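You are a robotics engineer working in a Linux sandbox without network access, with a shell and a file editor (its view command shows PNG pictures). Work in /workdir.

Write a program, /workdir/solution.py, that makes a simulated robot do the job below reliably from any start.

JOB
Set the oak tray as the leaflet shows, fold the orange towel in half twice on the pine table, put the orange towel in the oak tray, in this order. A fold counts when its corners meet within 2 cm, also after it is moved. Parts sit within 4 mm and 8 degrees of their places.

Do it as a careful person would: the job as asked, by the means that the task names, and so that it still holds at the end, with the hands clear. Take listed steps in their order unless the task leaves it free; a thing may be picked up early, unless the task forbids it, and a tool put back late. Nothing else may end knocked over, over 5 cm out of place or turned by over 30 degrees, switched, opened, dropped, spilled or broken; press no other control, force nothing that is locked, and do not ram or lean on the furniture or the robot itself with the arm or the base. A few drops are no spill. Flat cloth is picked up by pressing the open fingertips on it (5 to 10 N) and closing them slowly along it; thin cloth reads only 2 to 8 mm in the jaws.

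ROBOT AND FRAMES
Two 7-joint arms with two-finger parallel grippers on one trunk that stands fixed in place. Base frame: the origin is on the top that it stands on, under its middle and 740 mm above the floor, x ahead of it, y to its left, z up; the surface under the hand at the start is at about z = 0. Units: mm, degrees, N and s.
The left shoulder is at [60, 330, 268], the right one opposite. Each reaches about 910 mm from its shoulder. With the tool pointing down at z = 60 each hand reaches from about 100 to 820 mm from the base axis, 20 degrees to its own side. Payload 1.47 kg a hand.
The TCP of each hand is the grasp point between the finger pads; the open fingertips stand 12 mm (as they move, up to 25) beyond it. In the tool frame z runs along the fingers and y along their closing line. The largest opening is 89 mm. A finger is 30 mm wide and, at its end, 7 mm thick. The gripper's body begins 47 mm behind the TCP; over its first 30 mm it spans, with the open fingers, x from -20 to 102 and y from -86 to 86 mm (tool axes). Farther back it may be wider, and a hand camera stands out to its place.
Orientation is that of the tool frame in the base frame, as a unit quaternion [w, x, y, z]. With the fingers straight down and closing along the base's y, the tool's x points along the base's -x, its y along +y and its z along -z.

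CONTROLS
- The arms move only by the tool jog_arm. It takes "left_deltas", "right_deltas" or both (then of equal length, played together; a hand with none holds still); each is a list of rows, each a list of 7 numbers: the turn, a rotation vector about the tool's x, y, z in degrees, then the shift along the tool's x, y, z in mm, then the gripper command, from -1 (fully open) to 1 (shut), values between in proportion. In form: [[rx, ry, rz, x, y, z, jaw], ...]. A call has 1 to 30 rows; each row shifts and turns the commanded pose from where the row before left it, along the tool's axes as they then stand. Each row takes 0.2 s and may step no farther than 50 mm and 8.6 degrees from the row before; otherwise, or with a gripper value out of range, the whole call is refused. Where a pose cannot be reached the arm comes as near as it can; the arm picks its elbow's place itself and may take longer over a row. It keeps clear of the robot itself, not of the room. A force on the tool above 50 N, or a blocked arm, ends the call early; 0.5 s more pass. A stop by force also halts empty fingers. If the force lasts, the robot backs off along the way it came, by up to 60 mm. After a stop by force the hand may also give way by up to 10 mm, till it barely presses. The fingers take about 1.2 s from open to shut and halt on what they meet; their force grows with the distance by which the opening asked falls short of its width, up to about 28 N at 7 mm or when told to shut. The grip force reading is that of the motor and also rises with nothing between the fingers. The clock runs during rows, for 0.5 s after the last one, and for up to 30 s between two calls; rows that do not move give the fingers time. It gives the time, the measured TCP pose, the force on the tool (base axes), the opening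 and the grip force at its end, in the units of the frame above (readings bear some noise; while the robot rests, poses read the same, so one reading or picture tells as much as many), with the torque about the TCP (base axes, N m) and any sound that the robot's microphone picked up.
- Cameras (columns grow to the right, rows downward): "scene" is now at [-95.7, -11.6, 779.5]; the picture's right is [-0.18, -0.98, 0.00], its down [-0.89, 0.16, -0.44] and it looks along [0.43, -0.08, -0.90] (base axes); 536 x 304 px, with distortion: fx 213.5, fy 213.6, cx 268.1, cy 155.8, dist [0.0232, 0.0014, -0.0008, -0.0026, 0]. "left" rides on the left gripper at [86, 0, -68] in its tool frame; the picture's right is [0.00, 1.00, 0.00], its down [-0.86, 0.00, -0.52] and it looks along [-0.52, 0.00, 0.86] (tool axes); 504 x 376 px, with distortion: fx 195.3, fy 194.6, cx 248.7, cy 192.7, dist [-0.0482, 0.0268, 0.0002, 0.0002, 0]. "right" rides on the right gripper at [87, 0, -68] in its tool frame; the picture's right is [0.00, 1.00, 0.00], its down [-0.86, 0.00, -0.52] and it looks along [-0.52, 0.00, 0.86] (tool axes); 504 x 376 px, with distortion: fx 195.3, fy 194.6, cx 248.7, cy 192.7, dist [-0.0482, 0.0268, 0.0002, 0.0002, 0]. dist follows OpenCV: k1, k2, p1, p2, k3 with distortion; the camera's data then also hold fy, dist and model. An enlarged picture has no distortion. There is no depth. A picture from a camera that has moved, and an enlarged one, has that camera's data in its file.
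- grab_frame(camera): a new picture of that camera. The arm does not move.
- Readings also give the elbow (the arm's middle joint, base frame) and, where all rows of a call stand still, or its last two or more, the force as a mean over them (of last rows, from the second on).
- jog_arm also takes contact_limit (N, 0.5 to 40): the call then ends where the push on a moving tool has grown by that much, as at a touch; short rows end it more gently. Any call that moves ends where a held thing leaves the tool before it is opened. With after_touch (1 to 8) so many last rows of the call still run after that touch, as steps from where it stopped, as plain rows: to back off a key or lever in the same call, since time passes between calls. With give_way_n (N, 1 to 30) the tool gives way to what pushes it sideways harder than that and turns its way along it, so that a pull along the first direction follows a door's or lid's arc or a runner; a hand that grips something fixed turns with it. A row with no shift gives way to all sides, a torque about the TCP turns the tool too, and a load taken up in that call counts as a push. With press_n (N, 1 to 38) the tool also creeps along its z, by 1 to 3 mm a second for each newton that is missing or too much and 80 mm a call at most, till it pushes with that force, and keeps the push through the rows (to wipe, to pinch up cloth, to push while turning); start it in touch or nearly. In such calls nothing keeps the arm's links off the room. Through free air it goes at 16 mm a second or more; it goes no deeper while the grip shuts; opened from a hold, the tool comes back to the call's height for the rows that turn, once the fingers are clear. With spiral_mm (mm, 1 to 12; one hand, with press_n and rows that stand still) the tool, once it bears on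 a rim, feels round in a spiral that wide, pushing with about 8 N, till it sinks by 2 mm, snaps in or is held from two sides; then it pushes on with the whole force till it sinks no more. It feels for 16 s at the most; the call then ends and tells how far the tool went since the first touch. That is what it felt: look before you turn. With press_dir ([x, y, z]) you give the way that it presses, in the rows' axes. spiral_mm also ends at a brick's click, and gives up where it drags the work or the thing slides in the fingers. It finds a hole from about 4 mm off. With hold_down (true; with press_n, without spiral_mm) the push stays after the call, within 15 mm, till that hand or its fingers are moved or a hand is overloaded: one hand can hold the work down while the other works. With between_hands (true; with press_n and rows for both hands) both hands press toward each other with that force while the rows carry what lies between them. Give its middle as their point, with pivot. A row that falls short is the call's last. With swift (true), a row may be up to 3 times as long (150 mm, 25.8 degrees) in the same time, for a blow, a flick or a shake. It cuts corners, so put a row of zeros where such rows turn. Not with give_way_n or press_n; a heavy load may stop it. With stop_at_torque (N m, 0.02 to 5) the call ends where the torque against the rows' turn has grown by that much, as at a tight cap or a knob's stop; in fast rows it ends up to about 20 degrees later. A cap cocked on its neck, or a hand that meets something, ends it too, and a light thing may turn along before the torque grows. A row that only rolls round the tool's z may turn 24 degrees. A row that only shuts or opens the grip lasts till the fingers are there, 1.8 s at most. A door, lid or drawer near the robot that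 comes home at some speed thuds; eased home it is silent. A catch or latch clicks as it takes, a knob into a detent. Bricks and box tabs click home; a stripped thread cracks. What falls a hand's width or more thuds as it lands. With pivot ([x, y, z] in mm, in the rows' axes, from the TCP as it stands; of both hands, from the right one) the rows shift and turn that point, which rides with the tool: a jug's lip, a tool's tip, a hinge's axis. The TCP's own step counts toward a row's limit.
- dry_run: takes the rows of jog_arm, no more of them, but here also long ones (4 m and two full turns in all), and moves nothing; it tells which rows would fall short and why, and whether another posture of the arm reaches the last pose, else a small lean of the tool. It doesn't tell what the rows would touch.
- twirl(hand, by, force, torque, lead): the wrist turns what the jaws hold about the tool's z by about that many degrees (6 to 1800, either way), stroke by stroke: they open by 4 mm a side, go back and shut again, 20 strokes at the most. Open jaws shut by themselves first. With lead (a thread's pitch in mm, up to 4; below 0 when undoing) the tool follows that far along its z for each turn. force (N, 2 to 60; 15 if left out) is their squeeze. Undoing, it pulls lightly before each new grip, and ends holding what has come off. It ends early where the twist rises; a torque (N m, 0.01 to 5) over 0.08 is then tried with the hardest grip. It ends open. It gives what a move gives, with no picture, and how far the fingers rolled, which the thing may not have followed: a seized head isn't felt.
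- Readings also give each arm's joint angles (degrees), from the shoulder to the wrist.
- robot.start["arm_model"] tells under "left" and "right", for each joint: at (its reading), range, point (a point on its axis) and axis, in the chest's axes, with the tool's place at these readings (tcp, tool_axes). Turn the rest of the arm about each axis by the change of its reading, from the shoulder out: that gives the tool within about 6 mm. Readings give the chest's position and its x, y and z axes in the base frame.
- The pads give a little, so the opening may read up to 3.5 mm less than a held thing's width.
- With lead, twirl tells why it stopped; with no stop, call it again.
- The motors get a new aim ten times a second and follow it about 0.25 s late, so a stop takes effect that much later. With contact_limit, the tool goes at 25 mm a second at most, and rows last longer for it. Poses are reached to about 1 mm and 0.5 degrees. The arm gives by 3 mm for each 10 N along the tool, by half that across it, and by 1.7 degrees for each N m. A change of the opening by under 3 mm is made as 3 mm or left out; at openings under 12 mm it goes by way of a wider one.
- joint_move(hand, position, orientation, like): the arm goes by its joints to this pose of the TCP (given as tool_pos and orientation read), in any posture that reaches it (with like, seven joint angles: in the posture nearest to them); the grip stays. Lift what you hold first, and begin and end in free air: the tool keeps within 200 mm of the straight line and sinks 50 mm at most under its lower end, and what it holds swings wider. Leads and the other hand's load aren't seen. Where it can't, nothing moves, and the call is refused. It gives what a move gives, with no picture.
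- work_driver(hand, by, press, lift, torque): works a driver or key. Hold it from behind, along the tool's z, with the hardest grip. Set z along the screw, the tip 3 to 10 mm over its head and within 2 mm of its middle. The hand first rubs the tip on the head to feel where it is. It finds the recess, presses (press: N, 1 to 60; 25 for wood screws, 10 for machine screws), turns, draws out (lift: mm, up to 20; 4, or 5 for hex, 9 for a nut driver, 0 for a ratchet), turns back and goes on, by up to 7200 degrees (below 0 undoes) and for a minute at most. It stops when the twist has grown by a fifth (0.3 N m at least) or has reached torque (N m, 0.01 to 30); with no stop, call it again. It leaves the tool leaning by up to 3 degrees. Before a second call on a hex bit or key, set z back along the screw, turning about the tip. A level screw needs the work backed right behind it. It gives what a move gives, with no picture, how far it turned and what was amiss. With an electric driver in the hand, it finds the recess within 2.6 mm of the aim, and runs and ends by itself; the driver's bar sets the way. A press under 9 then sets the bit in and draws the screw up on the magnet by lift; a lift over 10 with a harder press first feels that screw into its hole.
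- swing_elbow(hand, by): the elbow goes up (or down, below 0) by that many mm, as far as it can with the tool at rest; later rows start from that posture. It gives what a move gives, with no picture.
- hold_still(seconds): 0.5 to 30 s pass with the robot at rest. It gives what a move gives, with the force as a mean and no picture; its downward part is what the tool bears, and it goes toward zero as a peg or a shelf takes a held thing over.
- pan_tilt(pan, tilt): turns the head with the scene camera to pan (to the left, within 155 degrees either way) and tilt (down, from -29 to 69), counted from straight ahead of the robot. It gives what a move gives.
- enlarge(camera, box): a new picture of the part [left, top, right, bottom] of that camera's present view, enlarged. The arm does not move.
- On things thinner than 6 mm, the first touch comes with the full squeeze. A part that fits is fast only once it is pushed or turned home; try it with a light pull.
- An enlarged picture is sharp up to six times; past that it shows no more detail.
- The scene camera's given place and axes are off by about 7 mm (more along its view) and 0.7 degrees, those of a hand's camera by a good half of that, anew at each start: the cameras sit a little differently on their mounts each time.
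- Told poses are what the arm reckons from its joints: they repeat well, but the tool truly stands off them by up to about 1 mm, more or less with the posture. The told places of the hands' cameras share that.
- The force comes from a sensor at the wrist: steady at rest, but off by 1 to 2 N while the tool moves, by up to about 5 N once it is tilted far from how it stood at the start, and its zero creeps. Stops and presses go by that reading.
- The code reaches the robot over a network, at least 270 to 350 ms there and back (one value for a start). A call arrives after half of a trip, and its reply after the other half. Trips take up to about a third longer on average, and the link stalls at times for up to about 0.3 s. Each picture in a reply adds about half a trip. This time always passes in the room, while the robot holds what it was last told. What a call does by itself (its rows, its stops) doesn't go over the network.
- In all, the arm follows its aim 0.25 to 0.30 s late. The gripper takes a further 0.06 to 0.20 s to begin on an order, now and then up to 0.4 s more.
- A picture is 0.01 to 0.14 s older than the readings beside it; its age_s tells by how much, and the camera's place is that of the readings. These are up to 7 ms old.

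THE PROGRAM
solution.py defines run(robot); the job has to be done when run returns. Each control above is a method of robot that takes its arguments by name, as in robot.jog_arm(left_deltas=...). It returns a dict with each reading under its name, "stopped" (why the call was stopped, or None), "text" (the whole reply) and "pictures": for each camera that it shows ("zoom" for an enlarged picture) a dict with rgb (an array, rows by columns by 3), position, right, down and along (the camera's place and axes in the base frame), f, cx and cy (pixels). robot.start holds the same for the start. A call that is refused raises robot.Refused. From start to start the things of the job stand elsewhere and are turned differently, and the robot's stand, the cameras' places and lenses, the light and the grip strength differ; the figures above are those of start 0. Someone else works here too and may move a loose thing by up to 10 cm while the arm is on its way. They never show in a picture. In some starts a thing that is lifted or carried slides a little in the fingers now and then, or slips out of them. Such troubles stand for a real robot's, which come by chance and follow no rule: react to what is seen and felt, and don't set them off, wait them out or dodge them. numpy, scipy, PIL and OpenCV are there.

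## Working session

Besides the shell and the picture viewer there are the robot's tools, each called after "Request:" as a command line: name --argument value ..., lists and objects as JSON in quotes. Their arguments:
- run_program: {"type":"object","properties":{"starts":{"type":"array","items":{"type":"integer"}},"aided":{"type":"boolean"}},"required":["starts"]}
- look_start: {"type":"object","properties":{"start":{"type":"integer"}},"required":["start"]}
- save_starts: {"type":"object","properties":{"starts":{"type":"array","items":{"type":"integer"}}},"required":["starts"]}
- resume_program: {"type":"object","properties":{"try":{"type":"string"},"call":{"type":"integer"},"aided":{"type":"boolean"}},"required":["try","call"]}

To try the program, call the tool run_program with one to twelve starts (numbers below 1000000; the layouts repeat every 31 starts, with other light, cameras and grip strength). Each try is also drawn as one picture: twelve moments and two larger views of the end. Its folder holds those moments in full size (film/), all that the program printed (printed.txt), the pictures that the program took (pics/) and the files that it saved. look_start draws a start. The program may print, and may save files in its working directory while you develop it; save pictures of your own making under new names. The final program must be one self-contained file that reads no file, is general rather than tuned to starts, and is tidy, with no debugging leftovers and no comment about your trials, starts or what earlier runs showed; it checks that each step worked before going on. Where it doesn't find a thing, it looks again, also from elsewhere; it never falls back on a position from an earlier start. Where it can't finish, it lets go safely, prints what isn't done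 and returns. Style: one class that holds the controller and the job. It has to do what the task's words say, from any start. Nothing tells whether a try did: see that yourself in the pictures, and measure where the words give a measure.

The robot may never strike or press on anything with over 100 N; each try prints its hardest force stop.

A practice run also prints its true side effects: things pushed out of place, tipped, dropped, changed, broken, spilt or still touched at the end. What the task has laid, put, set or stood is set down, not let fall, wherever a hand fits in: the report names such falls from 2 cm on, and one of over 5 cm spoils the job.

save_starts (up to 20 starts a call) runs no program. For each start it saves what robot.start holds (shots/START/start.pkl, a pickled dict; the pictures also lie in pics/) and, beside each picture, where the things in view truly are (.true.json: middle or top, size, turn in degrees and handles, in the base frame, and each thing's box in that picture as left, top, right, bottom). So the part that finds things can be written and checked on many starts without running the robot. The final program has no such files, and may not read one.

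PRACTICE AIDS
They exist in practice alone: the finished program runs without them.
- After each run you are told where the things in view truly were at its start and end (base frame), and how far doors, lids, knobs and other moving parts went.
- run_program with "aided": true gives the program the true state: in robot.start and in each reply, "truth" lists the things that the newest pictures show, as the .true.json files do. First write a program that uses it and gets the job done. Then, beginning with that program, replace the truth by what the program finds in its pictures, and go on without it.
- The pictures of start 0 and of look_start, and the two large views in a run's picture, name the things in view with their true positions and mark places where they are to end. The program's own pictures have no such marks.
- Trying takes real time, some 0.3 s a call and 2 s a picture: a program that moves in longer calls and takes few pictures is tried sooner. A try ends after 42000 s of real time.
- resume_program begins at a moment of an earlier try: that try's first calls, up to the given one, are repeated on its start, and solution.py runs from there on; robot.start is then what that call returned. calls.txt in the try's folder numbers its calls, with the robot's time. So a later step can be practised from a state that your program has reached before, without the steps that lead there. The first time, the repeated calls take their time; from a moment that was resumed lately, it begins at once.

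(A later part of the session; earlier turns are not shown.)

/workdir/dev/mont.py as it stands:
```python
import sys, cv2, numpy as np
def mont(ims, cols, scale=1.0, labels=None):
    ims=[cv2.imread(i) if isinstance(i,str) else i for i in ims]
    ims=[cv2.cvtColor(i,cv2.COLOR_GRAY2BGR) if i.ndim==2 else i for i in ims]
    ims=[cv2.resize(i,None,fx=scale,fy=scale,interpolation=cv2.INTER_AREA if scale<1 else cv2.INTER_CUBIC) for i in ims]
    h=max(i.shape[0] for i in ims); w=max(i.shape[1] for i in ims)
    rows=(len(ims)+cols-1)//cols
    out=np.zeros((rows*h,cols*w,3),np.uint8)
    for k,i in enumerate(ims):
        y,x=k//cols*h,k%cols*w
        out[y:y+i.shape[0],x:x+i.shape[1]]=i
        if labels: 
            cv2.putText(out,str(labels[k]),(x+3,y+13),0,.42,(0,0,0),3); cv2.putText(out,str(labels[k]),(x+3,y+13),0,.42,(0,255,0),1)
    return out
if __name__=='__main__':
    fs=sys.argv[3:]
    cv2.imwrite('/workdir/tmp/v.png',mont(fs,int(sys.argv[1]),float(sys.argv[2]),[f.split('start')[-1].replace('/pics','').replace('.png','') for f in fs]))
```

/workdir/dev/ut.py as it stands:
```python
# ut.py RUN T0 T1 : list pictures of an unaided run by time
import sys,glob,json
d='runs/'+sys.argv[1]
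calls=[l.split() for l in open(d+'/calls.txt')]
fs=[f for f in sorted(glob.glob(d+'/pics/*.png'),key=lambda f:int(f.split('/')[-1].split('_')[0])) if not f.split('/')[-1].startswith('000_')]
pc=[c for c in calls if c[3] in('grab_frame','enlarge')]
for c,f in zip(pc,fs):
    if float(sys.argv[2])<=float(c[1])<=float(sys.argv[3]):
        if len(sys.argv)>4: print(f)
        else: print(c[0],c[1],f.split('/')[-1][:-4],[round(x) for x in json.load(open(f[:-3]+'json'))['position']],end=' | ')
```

Request:
run_program --starts '[4999,4994,4995,4997,4998,5001,5003,5004,5007,5008,5009,5010]'

```text
start 4999: the program ran to its end; ended at 837 s after 413 calls; force stops 0; side effects: none; picture: runs/105_start4999/film.png
truly, at the start (base frame, mm): oak tray middle [574.0, -160.0, 12.0], turned 80.0 degrees; teal miniature middle [432.0, 53.0, 14.0], turned 89.0 degrees; pink miniature middle [335.0, 142.0, 44.0], turned -65.0 degrees; yellow miniature middle [385.0, 123.0, 44.0], turned -84.0 degrees; stoneware crock middle [354.0, -26.0, 31.0], turned -95.0 degrees; wide cork middle [345.0, -100.0, 19.0], turned 90.0 degrees; china dish middle [329.0, -266.0, 20.0], turned 87.0 degrees; olive soap tablet middle [379.0, -166.0, 19.0], turned 8.0 degrees; orange towel middle [581.0, 261.0, 18.0], its own corners [[583.0, 326.0, 2.0], [461.0, 247.0, 11.0], [644.0, 180.0, 3.0], [614.0, 335.0, 15.0]], 32% lying open; pine table top [340.0, -10.0, 0.0], turned -90.0 degrees; oak tray top [567.0, -198.0, 6.0], turned 80.0 degrees; toiletries board middle [345.0, -50.0, 4.0], turned 90.0 degrees; oak tray leaflet middle [173.0, 7.0, 133.0], turned 92.0 degrees
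truly, at the end (base frame, mm): oak tray middle [574.0, -160.0, 12.0], turned 80.0 degrees; teal miniature middle [562.0, -66.0, 42.0], turned -43.0 degrees; pink miniature middle [523.0, -59.0, 42.0], turned -75.0 degrees; yellow miniature middle [484.0, -53.0, 42.0], turned -94.0 degrees; stoneware crock middle [610.0, -74.0, 29.0], turned -105.0 degrees; wide cork middle [610.0, -73.0, 55.0], turned 77.0 degrees; china dish middle [681.0, -87.0, 18.0], turned -100.0 degrees; olive soap tablet middle [681.0, -86.0, 31.0], turned 80.0 degrees; orange towel middle [563.0, -195.0, 17.0], its own corners [[457.0, -241.0, 14.0], [449.0, -225.0, 19.0], [466.0, -228.0, 29.0], [456.0, -237.0, 9.0]], 27% lying open; pine table top [340.0, -10.0, 0.0], turned -90.0 degrees; oak tray top [568.0, -197.0, 6.0], turned 80.0 degrees; yellow t-shirt middle [606.0, -442.0, 31.0], its own corners (two of the hem, then the upper outer ends) [[574.0, -453.0, 9.0], [600.0, -460.0, 1.0], [664.0, -528.0, 1.0], [579.0, -342.0, 2.0]], the middle of its top edge [649.0, -425.0, 2.0], 22% lying open
The job is done.

start 4994: the program ran to its end; ended at 1387 s after 676 calls; force stops 0; side effects: none; picture: runs/105_start4994/film.png
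truly, at the start (base frame, mm): oak tray middle [600.0, -250.0, 12.0], turned 178.0 degrees; teal miniature middle [421.0, -13.0, 14.0], turned 93.0 degrees; pink miniature middle [358.0, 105.0, 14.0], turned 180.0 degrees; yellow miniature middle [406.0, -213.0, 36.0], turned -175.0 degrees; stoneware crock middle [409.0, -133.0, 23.0], turned -157.0 degrees; wide cork middle [332.0, -201.0, 19.0], turned 90.0 degrees; china dish middle [297.0, -367.0, 20.0], turned 155.0 degrees; olive soap tablet middle [314.0, -276.0, 19.0], turned 174.0 degrees; orange towel middle [543.0, 156.0, 21.0], its own corners [[518.0, 218.0, 3.0], [449.0, 92.0, 15.0], [634.0, 127.0, 3.0], [510.0, 214.0, 58.0]], 30% lying open; pine table top [340.0, -110.0, 0.0], turned -90.0 degrees; oak tray top [638.0, -251.0, 6.0], turned 178.0 degrees; toiletries board middle [332.0, -151.0, 4.0], turned 90.0 degrees; oak tray leaflet middle [172.0, -55.0, 133.0], turned 90.0 degrees; yellow t-shirt middle [606.0, -542.0, 31.0], its own corners (two of the hem, then the upper outer ends) [[574.0, -553.0, 9.0], [600.0, -560.0, 1.0], [664.0, -628.0, 1.0], [579.0, -442.0, 2.0]], the middle of its top edge [649.0, -525.0, 2.0], 22% lying open
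truly, at the end (base frame, mm): oak tray middle [596.0, -252.0, 12.0], turned 178.0 degrees; teal miniature middle [505.0, -278.0, 42.0], turned 149.0 degrees; pink miniature middle [504.0, -316.0, 42.0], turned -16.0 degrees; yellow miniature middle [502.0, -356.0, 42.0], turned -177.0 degrees; stoneware crock middle [506.0, -228.0, 29.0], turned -131.0 degrees; wide cork middle [507.0, -228.0, 55.0], turned 117.0 degrees; china dish middle [510.0, -156.0, 18.0], turned 177.0 degrees; olive soap tablet middle [509.0, -156.0, 31.0], turned 177.0 degrees; orange towel middle [632.0, -253.0, 17.0], its own corners [[678.0, -363.0, 20.0], [687.0, -356.0, 14.0], [685.0, -353.0, 9.0], [682.0, -347.0, 27.0]], 26% lying open; pine table top [340.0, -110.0, 0.0], turned -90.0 degrees; oak tray top [634.0, -253.0, 6.0], turned 178.0 degrees; yellow t-shirt middle [606.0, -542.0, 31.0], its own corners (two of the hem, then the upper outer ends) [[574.0, -553.0, 9.0], [600.0, -560.0, 1.0], [664.0, -628.0, 1.0], [579.0, -442.0, 2.0]], the middle of its top edge [649.0, -525.0, 2.0], 22% lying open; toiletries board middle [332.0, -152.0, 4.0], turned 90.0 degrees
Setback: the pink does not go in
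Setback: the crock has moved
Setback: stopped in row 11 (right hand): the held thing left the tool; the commanded pose is now the measured one
Setback: the towel's next corner does not lie on top
The job is done.

start 4995: the program ran to its end; ended at 775 s after 381 calls; force stops 0; side effects: none; picture: runs/105_start4995/film.png
truly, at the start (base frame, mm): oak tray middle [577.0, -181.0, 12.0], turned 89.0 degrees; teal miniature middle [387.0, 99.0, 44.0], turned -121.0 degrees; pink miniature middle [345.0, 147.0, 44.0], turned 90.0 degrees; yellow miniature middle [329.0, 65.0, 44.0], turned 85.0 degrees; stoneware crock middle [371.0, -28.0, 31.0], turned -157.0 degrees; wide cork middle [353.0, -102.0, 19.0], turned 3.0 degrees; china dish middle [324.0, -261.0, 20.0], turned 79.0 degrees; olive soap tablet middle [345.0, -164.0, 19.0], turned 90.0 degrees; orange towel middle [598.0, 281.0, 20.0], its own corners [[573.0, 349.0, 3.0], [493.0, 234.0, 15.0], [687.0, 241.0, 3.0], [671.0, 328.0, 9.0]], 30% lying open; pine table top [340.0, -10.0, 0.0], turned -90.0 degrees; oak tray top [576.0, -219.0, 6.0], turned 89.0 degrees; yellow t-shirt middle [606.0, -441.0, 31.0], its own corners (two of the hem, then the upper outer ends) [[574.0, -453.0, 9.0], [600.0, -460.0, 1.0], [664.0, -528.0, 1.0], [579.0, -342.0, 2.0]], the middle of its top edge [650.0, -425.0, 2.0], 22% lying open; oak tray leaflet middle [165.0, 21.0, 133.0], turned 91.0 degrees; toiletries board middle [345.0, -50.0, 4.0], turned 90.0 degrees
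truly, at the end (base frame, mm): oak tray middle [578.0, -181.0, 12.0], turned 89.0 degrees; teal miniature middle [552.0, -90.0, 42.0], turned -122.0 degrees; pink miniature middle [512.0, -89.0, 42.0], turned 88.0 degrees; yellow miniature middle [474.0, -87.0, 42.0], turned 83.0 degrees; stoneware crock middle [601.0, -91.0, 29.0], turned -158.0 degrees; wide cork middle [601.0, -90.0, 55.0], turned -29.0 degrees; china dish middle [671.0, -93.0, 18.0], turned 88.0 degrees; olive soap tablet middle [672.0, -92.0, 31.0], turned 88.0 degrees; orange towel middle [574.0, -220.0, 17.0], its own corners [[475.0, -280.0, 14.0], [469.0, -280.0, 19.0], [485.0, -278.0, 30.0], [478.0, -279.0, 9.0]], 26% lying open; pine table top [340.0, -10.0, 0.0], turned -90.0 degrees; oak tray top [577.0, -219.0, 6.0], turned 89.0 degrees; yellow t-shirt middle [606.0, -441.0, 31.0], its own corners (two of the hem, then the upper outer ends) [[574.0, -453.0, 9.0], [600.0, -460.0, 1.0], [664.0, -528.0, 1.0], [579.0, -342.0, 2.0]], the middle of its top edge [650.0, -425.0, 2.0], 22% lying open
The job is done.

start 4997: the program ran to its end; ended at 2157 s after 965 calls; force stops 0; side effects: none; picture: runs/105_start4997/film.png
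truly, at the start (base frame, mm): oak tray middle [581.0, -158.0, 12.0], turned 90.0 degrees; teal miniature middle [386.0, -84.0, 44.0], turned 13.0 degrees; pink miniature middle [353.0, 164.0, 44.0], turned -154.0 degrees; yellow miniature middle [424.0, 103.0, 14.0], turned -90.0 degrees; stoneware crock middle [325.0, -97.0, 31.0], turned 73.0 degrees; wide cork middle [414.0, 23.0, 11.0], turned 141.0 degrees; china dish middle [325.0, -250.0, 20.0], turned 88.0 degrees; olive soap tablet middle [345.0, -164.0, 19.0], turned 90.0 degrees; orange towel middle [595.0, 191.0, 22.0], its own corners [[589.0, 262.0, 3.0], [490.0, 159.0, 14.0], [680.0, 138.0, 3.0], [594.0, 264.0, 66.0]], 27% lying open; pine table top [340.0, -10.0, 0.0], turned -90.0 degrees; oak tray top [581.0, -196.0, 6.0], turned 90.0 degrees; toiletries board middle [345.0, -50.0, 4.0], turned 90.0 degrees; oak tray leaflet middle [180.0, 36.0, 133.0], turned 89.0 degrees
truly, at the end (base frame, mm): oak tray middle [581.0, -157.0, 12.0], turned 90.0 degrees; teal miniature middle [554.0, -66.0, 42.0], turned 11.0 degrees; pink miniature middle [514.0, -67.0, 42.0], turned 147.0 degrees; yellow miniature middle [475.0, -65.0, 42.0], turned 60.0 degrees; stoneware crock middle [602.0, -66.0, 29.0], turned 74.0 degrees; wide cork middle [603.0, -66.0, 55.0], turned 141.0 degrees; china dish middle [674.0, -67.0, 18.0], turned -90.0 degrees; olive soap tablet middle [673.0, -67.0, 31.0], turned -90.0 degrees; orange towel middle [572.0, -193.0, 18.0], its own corners [[481.0, -245.0, 27.0], [476.0, -253.0, 9.0], [473.0, -254.0, 14.0], [468.0, -250.0, 18.0]], 27% lying open; pine table top [340.0, -10.0, 0.0], turned -90.0 degrees; oak tray top [581.0, -195.0, 6.0], turned 90.0 degrees; yellow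 t-shirt middle [606.0, -441.0, 31.0], its own corners (two of the hem, then the upper outer ends) [[574.0, -453.0, 9.0], [600.0, -460.0, 1.0], [664.0, -528.0, 1.0], [579.0, -342.0, 2.0]], the middle of its top edge [650.0, -425.0, 2.0], 22% lying open
Setback: stopped in row 6 (left hand): the held thing left the tool; the commanded pose is now the measured one
Setback: stopped in row 7 (left hand): the held thing left the tool; the commanded pose is now the measured one
Setback: stopped in row 3 (right hand): the held thing left the tool; the commanded pose is now the measured one
Setback: the towel's next corner does not lie on top
Setback: stopped in row 14 (left hand): the held thing left the tool; the commanded pose is now the measured one
Setback: there is no room to take the towel there
Setback: the towel's next corner does not lie on top
Setback: there is no room to take the towel there
Setback: the towel's next corner does not lie on top
Setback: the fold has not held
Setback: the hands do not hold opposite corners
The job is done.

start 4998: the program ran to its end; ended at 903 s after 447 calls; force stops 0; side effects: none; picture: runs/105_start4998/film.png
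truly, at the start (base frame, mm): oak tray middle [557.0, -189.0, 12.0], turned 88.0 degrees; teal miniature middle [424.0, 105.0, 14.0], turned -90.0 degrees; pink miniature middle [349.0, 209.0, 14.0], turned -180.0 degrees; yellow miniature middle [413.0, 9.0, 36.0], turned -60.0 degrees; stoneware crock middle [347.0, -5.0, 31.0], turned -175.0 degrees; wide cork middle [323.0, -113.0, 19.0], turned -175.0 degrees; china dish middle [345.0, -237.0, 20.0], turned 90.0 degrees; olive soap tablet middle [345.0, -164.0, 19.0], turned 90.0 degrees; orange towel middle [577.0, 176.0, 22.0], its own corners [[585.0, 240.0, 3.0], [461.0, 153.0, 9.0], [644.0, 117.0, 3.0], [594.0, 254.0, 46.0]], 29% lying open; pine table top [340.0, -10.0, 0.0], turned -90.0 degrees; oak tray top [556.0, -227.0, 6.0], turned 88.0 degrees; oak tray leaflet middle [184.0, -50.0, 133.0], turned 89.0 degrees; toiletries board middle [345.0, -50.0, 4.0], turned 90.0 degrees
truly, at the end (base frame, mm): oak tray middle [557.0, -189.0, 12.0], turned 88.0 degrees; teal miniature middle [532.0, -98.0, 42.0], turned 50.0 degrees; pink miniature middle [493.0, -97.0, 42.0], turned 31.0 degrees; yellow miniature middle [454.0, -95.0, 42.0], turned -63.0 degrees; stoneware crock middle [581.0, -99.0, 29.0], turned -177.0 degrees; wide cork middle [581.0, -98.0, 54.0], turned -147.0 degrees; china dish middle [653.0, -102.0, 18.0], turned 88.0 degrees; olive soap tablet middle [652.0, -101.0, 31.0], turned 88.0 degrees; orange towel middle [553.0, -225.0, 17.0], its own corners [[451.0, -282.0, 14.0], [445.0, -274.0, 19.0], [460.0, -272.0, 30.0], [455.0, -281.0, 9.0]], 26% lying open; pine table top [340.0, -10.0, 0.0], turned -90.0 degrees; oak tray top [556.0, -227.0, 6.0], turned 88.0 degrees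; yellow t-shirt middle [606.0, -442.0, 31.0], its own corners (two of the hem, then the upper outer ends) [[574.0, -453.0, 9.0], [600.0, -460.0, 1.0], [664.0, -528.0, 1.0], [579.0, -342.0, 2.0]], the middle of its top edge [649.0, -425.0, 2.0], 22% lying open
The job is done.

start 5001: the program ran to its end; ended at 1187 s after 571 calls; force stops 0; side effects: none; picture: runs/105_start5001/film.png
truly, at the start (base frame, mm): oak tray middle [554.0, -209.0, 12.0], turned 89.0 degrees; teal miniature middle [358.0, 33.0, 44.0], turned -80.0 degrees; pink miniature middle [362.0, 107.0, 44.0], turned -152.0 degrees; yellow miniature middle [418.0, 17.0, 36.0], turned -8.0 degrees; stoneware crock middle [345.0, -80.0, 31.0], turned 90.0 degrees; wide cork middle [345.0, -150.0, 19.0], turned 90.0 degrees; china dish middle [292.0, -320.0, 18.0], turned 17.0 degrees; olive soap tablet middle [345.0, -214.0, 19.0], turned 90.0 degrees; orange towel middle [535.0, 227.0, 22.0], its own corners [[527.0, 300.0, 3.0], [427.0, 202.0, 15.0], [622.0, 170.0, 3.0], [539.0, 298.0, 72.0]], 29% lying open; pine table top [340.0, -60.0, 0.0], turned -90.0 degrees; oak tray top [553.0, -247.0, 6.0], turned 89.0 degrees; toiletries board middle [345.0, -100.0, 4.0], turned 90.0 degrees; oak tray leaflet middle [171.0, -7.0, 133.0], turned 90.0 degrees
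truly, at the end (base frame, mm): oak tray middle [554.0, -209.0, 12.0], turned 89.0 degrees; teal miniature middle [527.0, -118.0, 42.0], turned -82.0 degrees; pink miniature middle [489.0, -116.0, 42.0], turned -152.0 degrees; yellow miniature middle [450.0, -116.0, 42.0], turned -10.0 degrees; stoneware crock middle [577.0, -118.0, 29.0], turned 88.0 degrees; wide cork middle [578.0, -118.0, 55.0], turned 89.0 degrees; china dish middle [648.0, -121.0, 18.0], turned 89.0 degrees; olive soap tablet middle [649.0, -121.0, 31.0], turned 89.0 degrees; orange towel middle [551.0, -247.0, 18.0], its own corners [[446.0, -295.0, 14.0], [444.0, -307.0, 19.0], [456.0, -301.0, 28.0], [451.0, -295.0, 9.0]], 28% lying open; pine table top [340.0, -60.0, 0.0], turned -90.0 degrees; oak tray top [554.0, -247.0, 6.0], turned 89.0 degrees; yellow t-shirt middle [606.0, -492.0, 31.0], its own corners (two of the hem, then the upper outer ends) [[574.0, -503.0, 9.0], [600.0, -510.0, 1.0], [664.0, -578.0, 1.0], [579.0, -392.0, 2.0]], the middle of its top edge [649.0, -475.0, 2.0], 22% lying open
Setback: the towel's next corner does not lie on top
Setback: the towel's next corner does not lie on top
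Setback: stopped in row 18 (left hand): the held thing left the tool; the commanded pose is now the measured one
Setback: the towel's next corner does not lie on top
The job is done.

start 5003: the program ran to its end; ended at 1049 s after 500 calls; force stops 0; side effects: none; picture: runs/105_start5003/film.png
truly, at the start (base frame, mm): oak tray middle [573.0, -149.0, 12.0], turned 89.0 degrees; teal miniature middle [437.0, 41.0, 14.0], turned 88.0 degrees; pink miniature middle [372.0, 213.0, 14.0], turned -1.0 degrees; yellow miniature middle [345.0, 35.0, 44.0], turned 90.0 degrees; stoneware crock middle [345.0, -30.0, 31.0], turned 90.0 degrees; wide cork middle [418.0, 107.0, 11.0], turned -75.0 degrees; china dish middle [311.0, -276.0, 19.0], turned -45.0 degrees; olive soap tablet middle [312.0, -110.0, 19.0], turned -143.0 degrees; orange towel middle [633.0, 265.0, 23.0], its own corners [[617.0, 337.0, 3.0], [528.0, 230.0, 15.0], [718.0, 216.0, 3.0], [637.0, 337.0, 79.0]], 29% lying open; pine table top [340.0, -10.0, 0.0], turned -90.0 degrees; oak tray top [572.0, -187.0, 6.0], turned 89.0 degrees; toiletries board middle [345.0, -50.0, 4.0], turned 90.0 degrees; oak tray leaflet middle [168.0, 2.0, 133.0], turned 90.0 degrees; yellow t-shirt middle [606.0, -442.0, 31.0], its own corners (two of the hem, then the upper outer ends) [[574.0, -453.0, 9.0], [600.0, -460.0, 1.0], [664.0, -528.0, 1.0], [579.0, -342.0, 2.0]], the middle of its top edge [649.0, -425.0, 2.0], 22% lying open
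truly, at the end (base frame, mm): oak tray middle [573.0, -148.0, 12.0], turned 89.0 degrees; teal miniature middle [545.0, -57.0, 42.0], turned -93.0 degrees; pink miniature middle [506.0, -57.0, 42.0], turned -49.0 degrees; yellow miniature middle [467.0, -57.0, 42.0], turned 89.0 degrees; stoneware crock middle [595.0, -58.0, 29.0], turned 89.0 degrees; wide cork middle [595.0, -58.0, 54.0], turned -76.0 degrees; china dish middle [666.0, -60.0, 18.0], turned -91.0 degrees; olive soap tablet middle [666.0, -60.0, 31.0], turned 90.0 degrees; orange towel middle [564.0, -188.0, 18.0], its own corners [[463.0, -245.0, 14.0], [464.0, -252.0, 19.0], [475.0, -249.0, 29.0], [467.0, -245.0, 9.0]], 27% lying open; pine table top [340.0, -10.0, 0.0], turned -90.0 degrees; oak tray top [572.0, -186.0, 6.0], turned 89.0 degrees; yellow t-shirt middle [606.0, -442.0, 31.0], its own corners (two of the hem, then the upper outer ends) [[574.0, -453.0, 9.0], [600.0, -460.0, 1.0], [664.0, -528.0, 1.0], [579.0, -342.0, 2.0]], the middle of its top edge [649.0, -425.0, 2.0], 22% lying open
Setback: stopped in row 6 (right hand): the held thing left the tool; the commanded pose is now the measured one
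The job is done.

start 5004: the program ran to its end; ended at 907 s after 440 calls; force stops 0; side effects: none; picture: runs/105_start5004/film.png
truly, at the start (base frame, mm): oak tray middle [568.0, -218.0, 12.0], turned 94.0 degrees; teal miniature middle [373.0, -93.0, 44.0], turned -162.0 degrees; pink miniature middle [423.0, 91.0, 14.0], turned -90.0 degrees; yellow miniature middle [345.0, -15.0, 44.0], turned 90.0 degrees; stoneware crock middle [420.0, -7.0, 23.0], turned 110.0 degrees; wide cork middle [345.0, -150.0, 19.0], turned 90.0 degrees; china dish middle [309.0, -315.0, 20.0], turned -123.0 degrees; olive soap tablet middle [345.0, -214.0, 19.0], turned 90.0 degrees; orange towel middle [573.0, 225.0, 22.0], its own corners [[546.0, 294.0, 3.0], [479.0, 165.0, 15.0], [667.0, 199.0, 3.0], [535.0, 279.0, 53.0]], 29% lying open; pine table top [340.0, -60.0, 0.0], turned -90.0 degrees; oak tray top [571.0, -256.0, 6.0], turned 94.0 degrees; oak tray leaflet middle [174.0, 40.0, 133.0], turned 89.0 degrees; toiletries board middle [345.0, -100.0, 4.0], turned 90.0 degrees
truly, at the end (base frame, mm): oak tray middle [568.0, -218.0, 12.0], turned 94.0 degrees; teal miniature middle [533.0, -131.0, 42.0], turned -157.0 degrees; pink miniature middle [495.0, -133.0, 42.0], turned -125.0 degrees; yellow miniature middle [456.0, -136.0, 42.0], turned 95.0 degrees; stoneware crock middle [581.0, -127.0, 29.0], turned 115.0 degrees; wide cork middle [581.0, -127.0, 55.0], turned 95.0 degrees; china dish middle [654.0, -122.0, 18.0], turned -86.0 degrees; olive soap tablet middle [653.0, -122.0, 31.0], turned 95.0 degrees; orange towel middle [579.0, -255.0, 18.0], its own corners [[487.0, -321.0, 14.0], [471.0, -314.0, 18.0], [486.0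, -311.0, 30.0], [490.0, -320.0, 9.0]], 27% lying open; pine table top [340.0, -60.0, 0.0], turned -90.0 degrees; oak tray top [571.0, -256.0, 6.0], turned 94.0 degrees; yellow t-shirt middle [606.0, -491.0, 31.0], its own corners (two of the hem, then the upper outer ends) [[574.0, -503.0, 9.0], [600.0, -510.0, 1.0], [664.0, -578.0, 1.0], [579.0, -392.0, 2.0]], the middle of its top edge [650.0, -475.0, 2.0], 22% lying open
The job is done.

start 5007: the program ran to its end; ended at 846 s after 513 calls; force stops 0; side effects: none; picture: runs/105_start5007/film.png
truly, at the start (base frame, mm): oak tray middle [582.0, -255.0, 12.0], turned 91.0 degrees; teal miniature middle [423.0, 7.0, 36.0], turned -96.0 degrees; pink miniature middle [333.0, 54.0, 44.0], turned -152.0 degrees; yellow miniature middle [345.0, -65.0, 44.0], turned 90.0 degrees; stoneware crock middle [345.0, -130.0, 31.0], turned 90.0 degrees; wide cork middle [320.0, -196.0, 19.0], turned 46.0 degrees; china dish middle [345.0, -337.0, 20.0], turned 90.0 degrees; olive soap tablet middle [329.0, -265.0, 19.0], turned 177.0 degrees; orange towel middle [552.0, 164.0, 21.0], its own corners [[523.0, 225.0, 3.0], [465.0, 90.0, 15.0], [652.0, 141.0, 3.0], [525.0, 237.0, 65.0]], 30% lying open; pine table top [340.0, -110.0, 0.0], turned -90.0 degrees; oak tray top [583.0, -293.0, 6.0], turned 91.0 degrees; toiletries board middle [345.0, -150.0, 4.0], turned 90.0 degrees; oak tray leaflet middle [165.0, -34.0, 133.0], turned 89.0 degrees; yellow t-shirt middle [606.0, -542.0, 31.0], its own corners (two of the hem, then the upper outer ends) [[574.0, -553.0, 9.0], [600.0, -560.0, 1.0], [664.0, -628.0, 1.0], [579.0, -442.0, 2.0]], the middle of its top edge [649.0, -525.0, 2.0],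 22% lying open
truly, at the end (base frame, mm): oak tray middle [582.0, -255.0, 12.0], turned 91.0 degrees; teal miniature middle [551.0, -165.0, 42.0], turned -96.0 degrees; pink miniature middle [514.0, -166.0, 42.0], turned -152.0 degrees; yellow miniature middle [474.0, -167.0, 42.0], turned 91.0 degrees; stoneware crock middle [601.0, -164.0, 29.0], turned 91.0 degrees; wide cork middle [602.0, -164.0, 55.0], turned 17.0 degrees; china dish middle [672.0, -162.0, 18.0], turned 91.0 degrees; olive soap tablet middle [329.0, -265.0, 19.0], turned 177.0 degrees; orange towel middle [552.0, 164.0, 21.0], its own corners [[523.0, 225.0, 3.0], [465.0, 90.0, 15.0], [652.0, 141.0, 3.0], [525.0, 237.0, 65.0]], 30% lying open; pine table top [340.0, -110.0, 0.0], turned -90.0 degrees; oak tray top [583.0, -293.0, 6.0], turned 91.0 degrees; yellow t-shirt middle [606.0, -542.0, 31.0], its own corners (two of the hem, then the upper outer ends) [[574.0, -553.0, 9.0], [600.0, -560.0, 1.0], [664.0, -628.0, 1.0], [579.0, -442.0, 2.0]], the middle of its top edge [649.0, -525.0, 2.0], 22% lying open; toiletries board middle [345.0, -150.0, 4.0], turned 90.0 degrees
Setback: there is no room to take the soap
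Setback: there is no room to take the soap
Setback: there is no room to take the soap
Setback: there is no room to take the soap
Setback: there is no room to take the soap
Setback: there is no room to take the soap
Setback: there is no room to take the soap
Setback: there is no room to take the soap
Setback: there is no room to take the soap
Setback: there is no room to take the soap
Setback: there is no room to take the soap
Setback: there is no room to take the soap
Setback: there is no room to take the soap
Setback: there is no room to take the soap
Setback: the soap is not in its place
Setback: there is no room to take the soap
Setback: there is no room to take the soap
Setback: there is no room to take the soap
Setback: there is no room to take the soap
Setback: there is no room to take the soap
Setback: there is no room to take the soap
Setback: there is no room to take the soap
Setback: there is no room to take the soap
Setback: there is no room to take the soap
Setback: there is no room to take the soap
Setback: there is no room to take the soap
Setback: there is no room to take the soap
Setback: there is no room to take the soap
Setback: there is no room to take the soap
Setback: the soap is not in its place
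Setback: there is no room to take the soap
Setback: there is no room to take the soap
Setback: there is no room to take the soap
Setback: there is no room to take the soap
Setback: there is no room to take the soap
Setback: there is no room to take the soap
Setback: there is no room to take the soap
Setback: there is no room to take the soap
Setback: there is no room to take the soap
Setback: there is no room to take the soap
Setback: there is no room to take the soap
Setback: there is no room to take the soap
Setback: there is no room to take the soap
Setback: there is no room to take the soap
Setback: the soap is not in its place
Not done: setting the soap, folding the towel, putting the towel in the tray

start 5008: the program ran to its end; ended at 2575 s after 1176 calls; force stops 0; side effects: none; picture: runs/105_start5008/film.png
truly, at the start (base frame, mm): oak tray middle [571.0, -120.0, 12.0], turned 91.0 degrees; teal miniature middle [373.0, -89.0, 44.0], turned 93.0 degrees; pink miniature middle [332.0, 136.0, 44.0], turned -81.0 degrees; yellow miniature middle [345.0, 35.0, 44.0], turned 90.0 degrees; stoneware crock middle [423.0, 75.0, 23.0], turned 108.0 degrees; wide cork middle [376.0, -28.0, 19.0], turned 44.0 degrees; china dish middle [325.0, -254.0, 20.0], turned 151.0 degrees; olive soap tablet middle [306.0, -113.0, 19.0], turned 155.0 degrees; orange towel middle [521.0, 260.0, 22.0], its own corners [[507.0, 331.0, 3.0], [417.0, 223.0, 15.0], [610.0, 212.0, 3.0], [504.0, 330.0, 74.0]], 30% lying open; pine table top [340.0, -10.0, 0.0], turned -90.0 degrees; oak tray top [571.0, -158.0, 6.0], turned 91.0 degrees; yellow t-shirt middle [606.0, -441.0, 31.0], its own corners (two of the hem, then the upper outer ends) [[574.0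, -453.0, 9.0], [600.0, -460.0, 1.0], [664.0, -528.0, 1.0], [579.0, -342.0, 2.0]], the middle of its top edge [650.0, -425.0, 2.0], 22% lying open
truly, at the end (base frame, mm): oak tray middle [571.0, -120.0, 12.0], turned 91.0 degrees; teal miniature middle [540.0, -32.0, 42.0], turned 96.0 degrees; pink miniature middle [502.0, -32.0, 42.0], turned -80.0 degrees; yellow miniature middle [463.0, -33.0, 42.0], turned 91.0 degrees; stoneware crock middle [589.0, -29.0, 29.0], turned 110.0 degrees; wide cork middle [590.0, -28.0, 55.0], turned 45.0 degrees; china dish middle [661.0, -28.0, 18.0], turned -89.0 degrees; olive soap tablet middle [661.0, -29.0, 31.0], turned -89.0 degrees; orange towel middle [565.0, -161.0, 17.0], its own corners [[478.0, -221.0, 26.0], [472.0, -223.0, 9.0], [467.0, -221.0, 15.0], [467.0, -230.0, 22.0]], 27% lying open; pine table top [340.0, -10.0, 0.0], turned -90.0 degrees; oak tray top [572.0, -158.0, 6.0], turned 91.0 degrees; yellow t-shirt middle [606.0, -441.0, 31.0], its own corners (two of the hem, then the upper outer ends) [[574.0, -453.0, 9.0], [600.0, -460.0, 1.0], [664.0, -528.0, 1.0], [579.0, -342.0, 2.0]], the middle of its top edge [650.0, -425.0, 2.0], 22% lying open
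Setback: the towel's next corner does not lie on top
Setback: the hands do not hold opposite corners
Setback: the towel's next corner does not lie on top
Setback: the hands do not hold opposite corners
Setback: stopped in row 12 (right hand): the held thing left the tool; the commanded pose is now the measured one
Setback: the towel's next corner does not lie on top
Setback: the jaws did not get the towel
Setback: the hands do not hold opposite corners
Setback: the towel is not on the table
Setback: the hands do not hold opposite corners
Setback: the hands do not hold opposite corners
Setback: the hands do not hold opposite corners
Setback: the towel's next corner does not lie on top
Setback: the corners lie too far apart with this side of the towel outward
Setback: the hands do not hold opposite corners
Setback: the jaws did not get the towel
The job is done.

start 5009: the program ran to its end; ended at 956 s after 448 calls; force stops 0; side effects: none; picture: runs/105_start5009/film.png
truly, at the start (base frame, mm): oak tray middle [556.0, -136.0, 12.0], turned 94.0 degrees; teal miniature middle [422.0, 43.0, 36.0], turned -6.0 degrees; pink miniature middle [347.0, 153.0, 44.0], turned -83.0 degrees; yellow miniature middle [348.0, 73.0, 44.0], turned -26.0 degrees; stoneware crock middle [339.0, -27.0, 31.0], turned 92.0 degrees; wide cork middle [342.0, -97.0, 19.0], turned 92.0 degrees; china dish middle [329.0, -250.0, 20.0], turned -177.0 degrees; olive soap tablet middle [344.0, -161.0, 19.0], turned 92.0 degrees; orange towel middle [623.0, 314.0, 18.0], its own corners [[589.0, 371.0, 3.0], [532.0, 237.0, 15.0], [717.0, 290.0, 3.0], [672.0, 392.0, 4.0]], 32% lying open; pine table top [340.0, -10.0, 0.0], turned -90.0 degrees; oak tray top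 [558.0, -174.0, 6.0], turned 94.0 degrees; toiletries board middle [340.0, -47.0, 4.0], turned 92.0 degrees; oak tray leaflet middle [166.0, -14.0, 133.0], turned 89.0 degrees; yellow t-shirt middle [606.0, -442.0, 31.0], its own corners (two of the hem, then the upper outer ends) [[574.0, -453.0, 9.0], [600.0, -460.0, 1.0], [664.0, -528.0, 1.0], [579.0, -342.0, 2.0]], the middle of its top edge [649.0, -425.0, 2.0], 22% lying open
truly, at the end (base frame, mm): oak tray middle [556.0, -136.0, 12.0], turned 94.0 degrees; teal miniature middle [522.0, -49.0, 42.0], turned -1.0 degrees; pink miniature middle [482.0, -50.0, 42.0], turned -49.0 degrees; yellow miniature middle [443.0, -53.0, 42.0], turned -23.0 degrees; stoneware crock middle [570.0, -44.0, 29.0], turned 96.0 degrees; wide cork middle [570.0, -44.0, 55.0], turned 97.0 degrees; china dish middle [642.0, -40.0, 18.0], turned -86.0 degrees; olive soap tablet middle [643.0, -40.0, 31.0], turned 95.0 degrees; orange towel middle [553.0, -176.0, 17.0], its own corners [[465.0, -242.0, 26.0], [461.0, -240.0, 9.0], [457.0, -241.0, 14.0], [454.0, -242.0, 19.0]], 27% lying open; pine table top [340.0, -10.0, 0.0], turned -90.0 degrees; oak tray top [558.0, -174.0, 6.0], turned 94.0 degrees; yellow t-shirt middle [606.0, -442.0, 31.0], its own corners (two of the hem, then the upper outer ends) [[574.0, -453.0, 9.0], [600.0, -460.0, 1.0], [664.0, -528.0, 1.0], [579.0, -342.0, 2.0]], the middle of its top edge [649.0, -425.0, 2.0], 22% lying open
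Setback: the towel's next corner does not lie on top
The job is done.

start 5010: the program ran to its end; ended at 1714 s after 779 calls; force stops 0; side effects: none; picture: runs/105_start5010/film.png
truly, at the start (base frame, mm): oak tray middle [577.0, -134.0, 12.0], turned 91.0 degrees; teal miniature middle [345.0, 91.0, 44.0], turned 90.0 degrees; pink miniature middle [341.0, 215.0, 14.0], turned 0.0 degrees; yellow miniature middle [334.0, 14.0, 44.0], turned 7.0 degrees; stoneware crock middle [409.0, 62.0, 27.0], turned -56.0 degrees; wide cork middle [356.0, -57.0, 19.0], turned 180.0 degrees; china dish middle [330.0, -257.0, 20.0], turned -45.0 degrees; olive soap tablet middle [369.0, -162.0, 19.0], turned 63.0 degrees; orange towel middle [612.0, 189.0, 21.0], its own corners [[627.0, 255.0, 3.0], [500.0, 185.0, 15.0], [678.0, 117.0, 3.0], [625.0, 259.0, 59.0]], 29% lying open; pine table top [340.0, -10.0, 0.0], turned -90.0 degrees; oak tray top [578.0, -172.0, 6.0], turned 91.0 degrees; toiletries board middle [345.0, -50.0, 4.0], turned 90.0 degrees; oak tray leaflet middle [178.0, 40.0, 133.0], turned 87.0 degrees
truly, at the end (base frame, mm): oak tray middle [577.0, -134.0, 12.0], turned 91.0 degrees; teal miniature middle [548.0, -44.0, 42.0], turned 61.0 degrees; pink miniature middle [508.0, -44.0, 42.0], turned 20.0 degrees; yellow miniature middle [468.0, -46.0, 42.0], turned 8.0 degrees; stoneware crock middle [596.0, -42.0, 29.0], turned -55.0 degrees; wide cork middle [596.0, -42.0, 55.0], turned -179.0 degrees; china dish middle [667.0, -41.0, 18.0], turned -89.0 degrees; olive soap tablet middle [666.0, -41.0, 31.0], turned -89.0 degrees; orange towel middle [570.0, -176.0, 17.0], its own corners [[472.0, -235.0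, 14.0], [467.0, -236.0, 22.0], [481.0, -231.0, 30.0], [475.0, -237.0, 9.0]], 27% lying open; pine table top [340.0, -10.0, 0.0], turned -90.0 degrees; oak tray top [578.0, -172.0, 6.0], turned 91.0 degrees; yellow t-shirt middle [606.0, -442.0, 31.0], its own corners (two of the hem, then the upper outer ends) [[574.0, -453.0, 9.0], [600.0, -460.0, 1.0], [664.0, -528.0, 1.0], [579.0, -342.0, 2.0]], the middle of its top edge [649.0, -425.0, 2.0], 22% lying open
Setback: the towel's next corner does not lie on top
Setback: the hands do not hold opposite corners
Setback: the towel's next corner does not lie on top
Setback: the hands do not hold opposite corners
Setback: the corners lie too far apart with this side of the towel outward
Setback: the hands do not hold opposite corners
The job is done.
```

```bash
cd /workdir; python3 dev/ut.py 105_start5007 330 400; python3 dev/mont.py 4 0.7 $(python3 dev/ut.py 105_start5007 345 400 f | head -12)
```

```text
179 332.1 209_zoom [641, -260, 218] | 180 332.6 210_right [641, -260, 218] | 189 350.8 220_zoom [614, -61, 218] | 190 351.3 221_right [614, -61, 218] | 192 356.6 223_zoom [641, -259, 219] | 193 357.2 224_right [640, -259, 219] | 195 360.0 226_zoom [693, -270, 218] | 196 360.5 227_right [693, -270, 218] | 198 365.7 230_zoom [671, -74, 219] | 199 366.1 231_right [670, -74, 219] | 201 371.0 233_zoom [375, -238, 218] | 202 371.5 234_right [375, -239, 218] | 204 376.6 236_zoom [371, -436, 219] | 205 377.2 237_right [372, -436, 219] | 207 380.7 239_zoom [433, -338, 228] | 209 382.6 241_zoom [433, -338, 164] | 213 392.9 246_zoom [760, -164, 225] | 
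```

View /workdir/tmp/v.png

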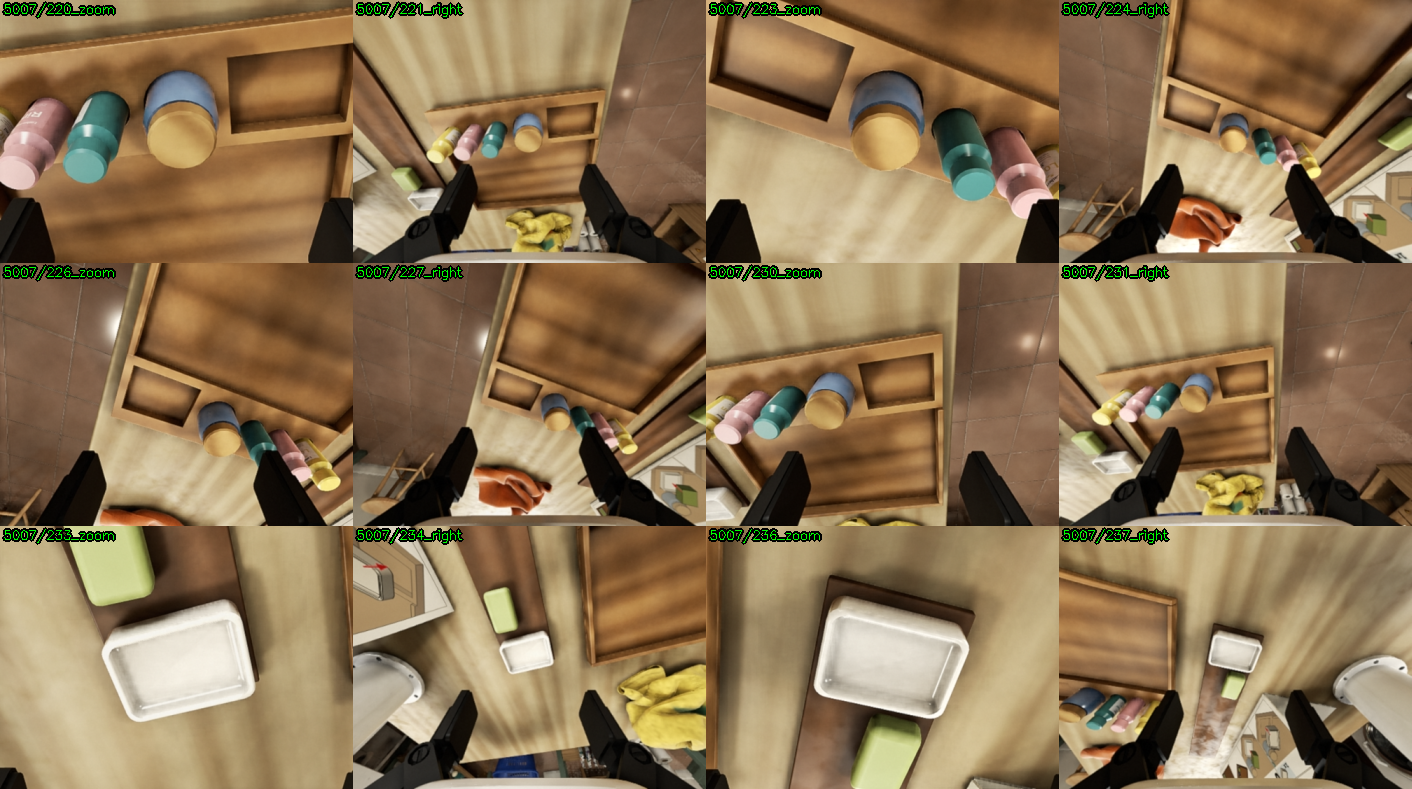

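Request:
save_starts --starts '[5007,5008]'

```text
shots/5007: start.pkl, pics/000_scene.true.json, pics/000_right.true.json, pics/000_left.true.json
shots/5008: start.pkl, pics/000_scene.true.json, pics/000_right.true.json, pics/000_left.true.json
```

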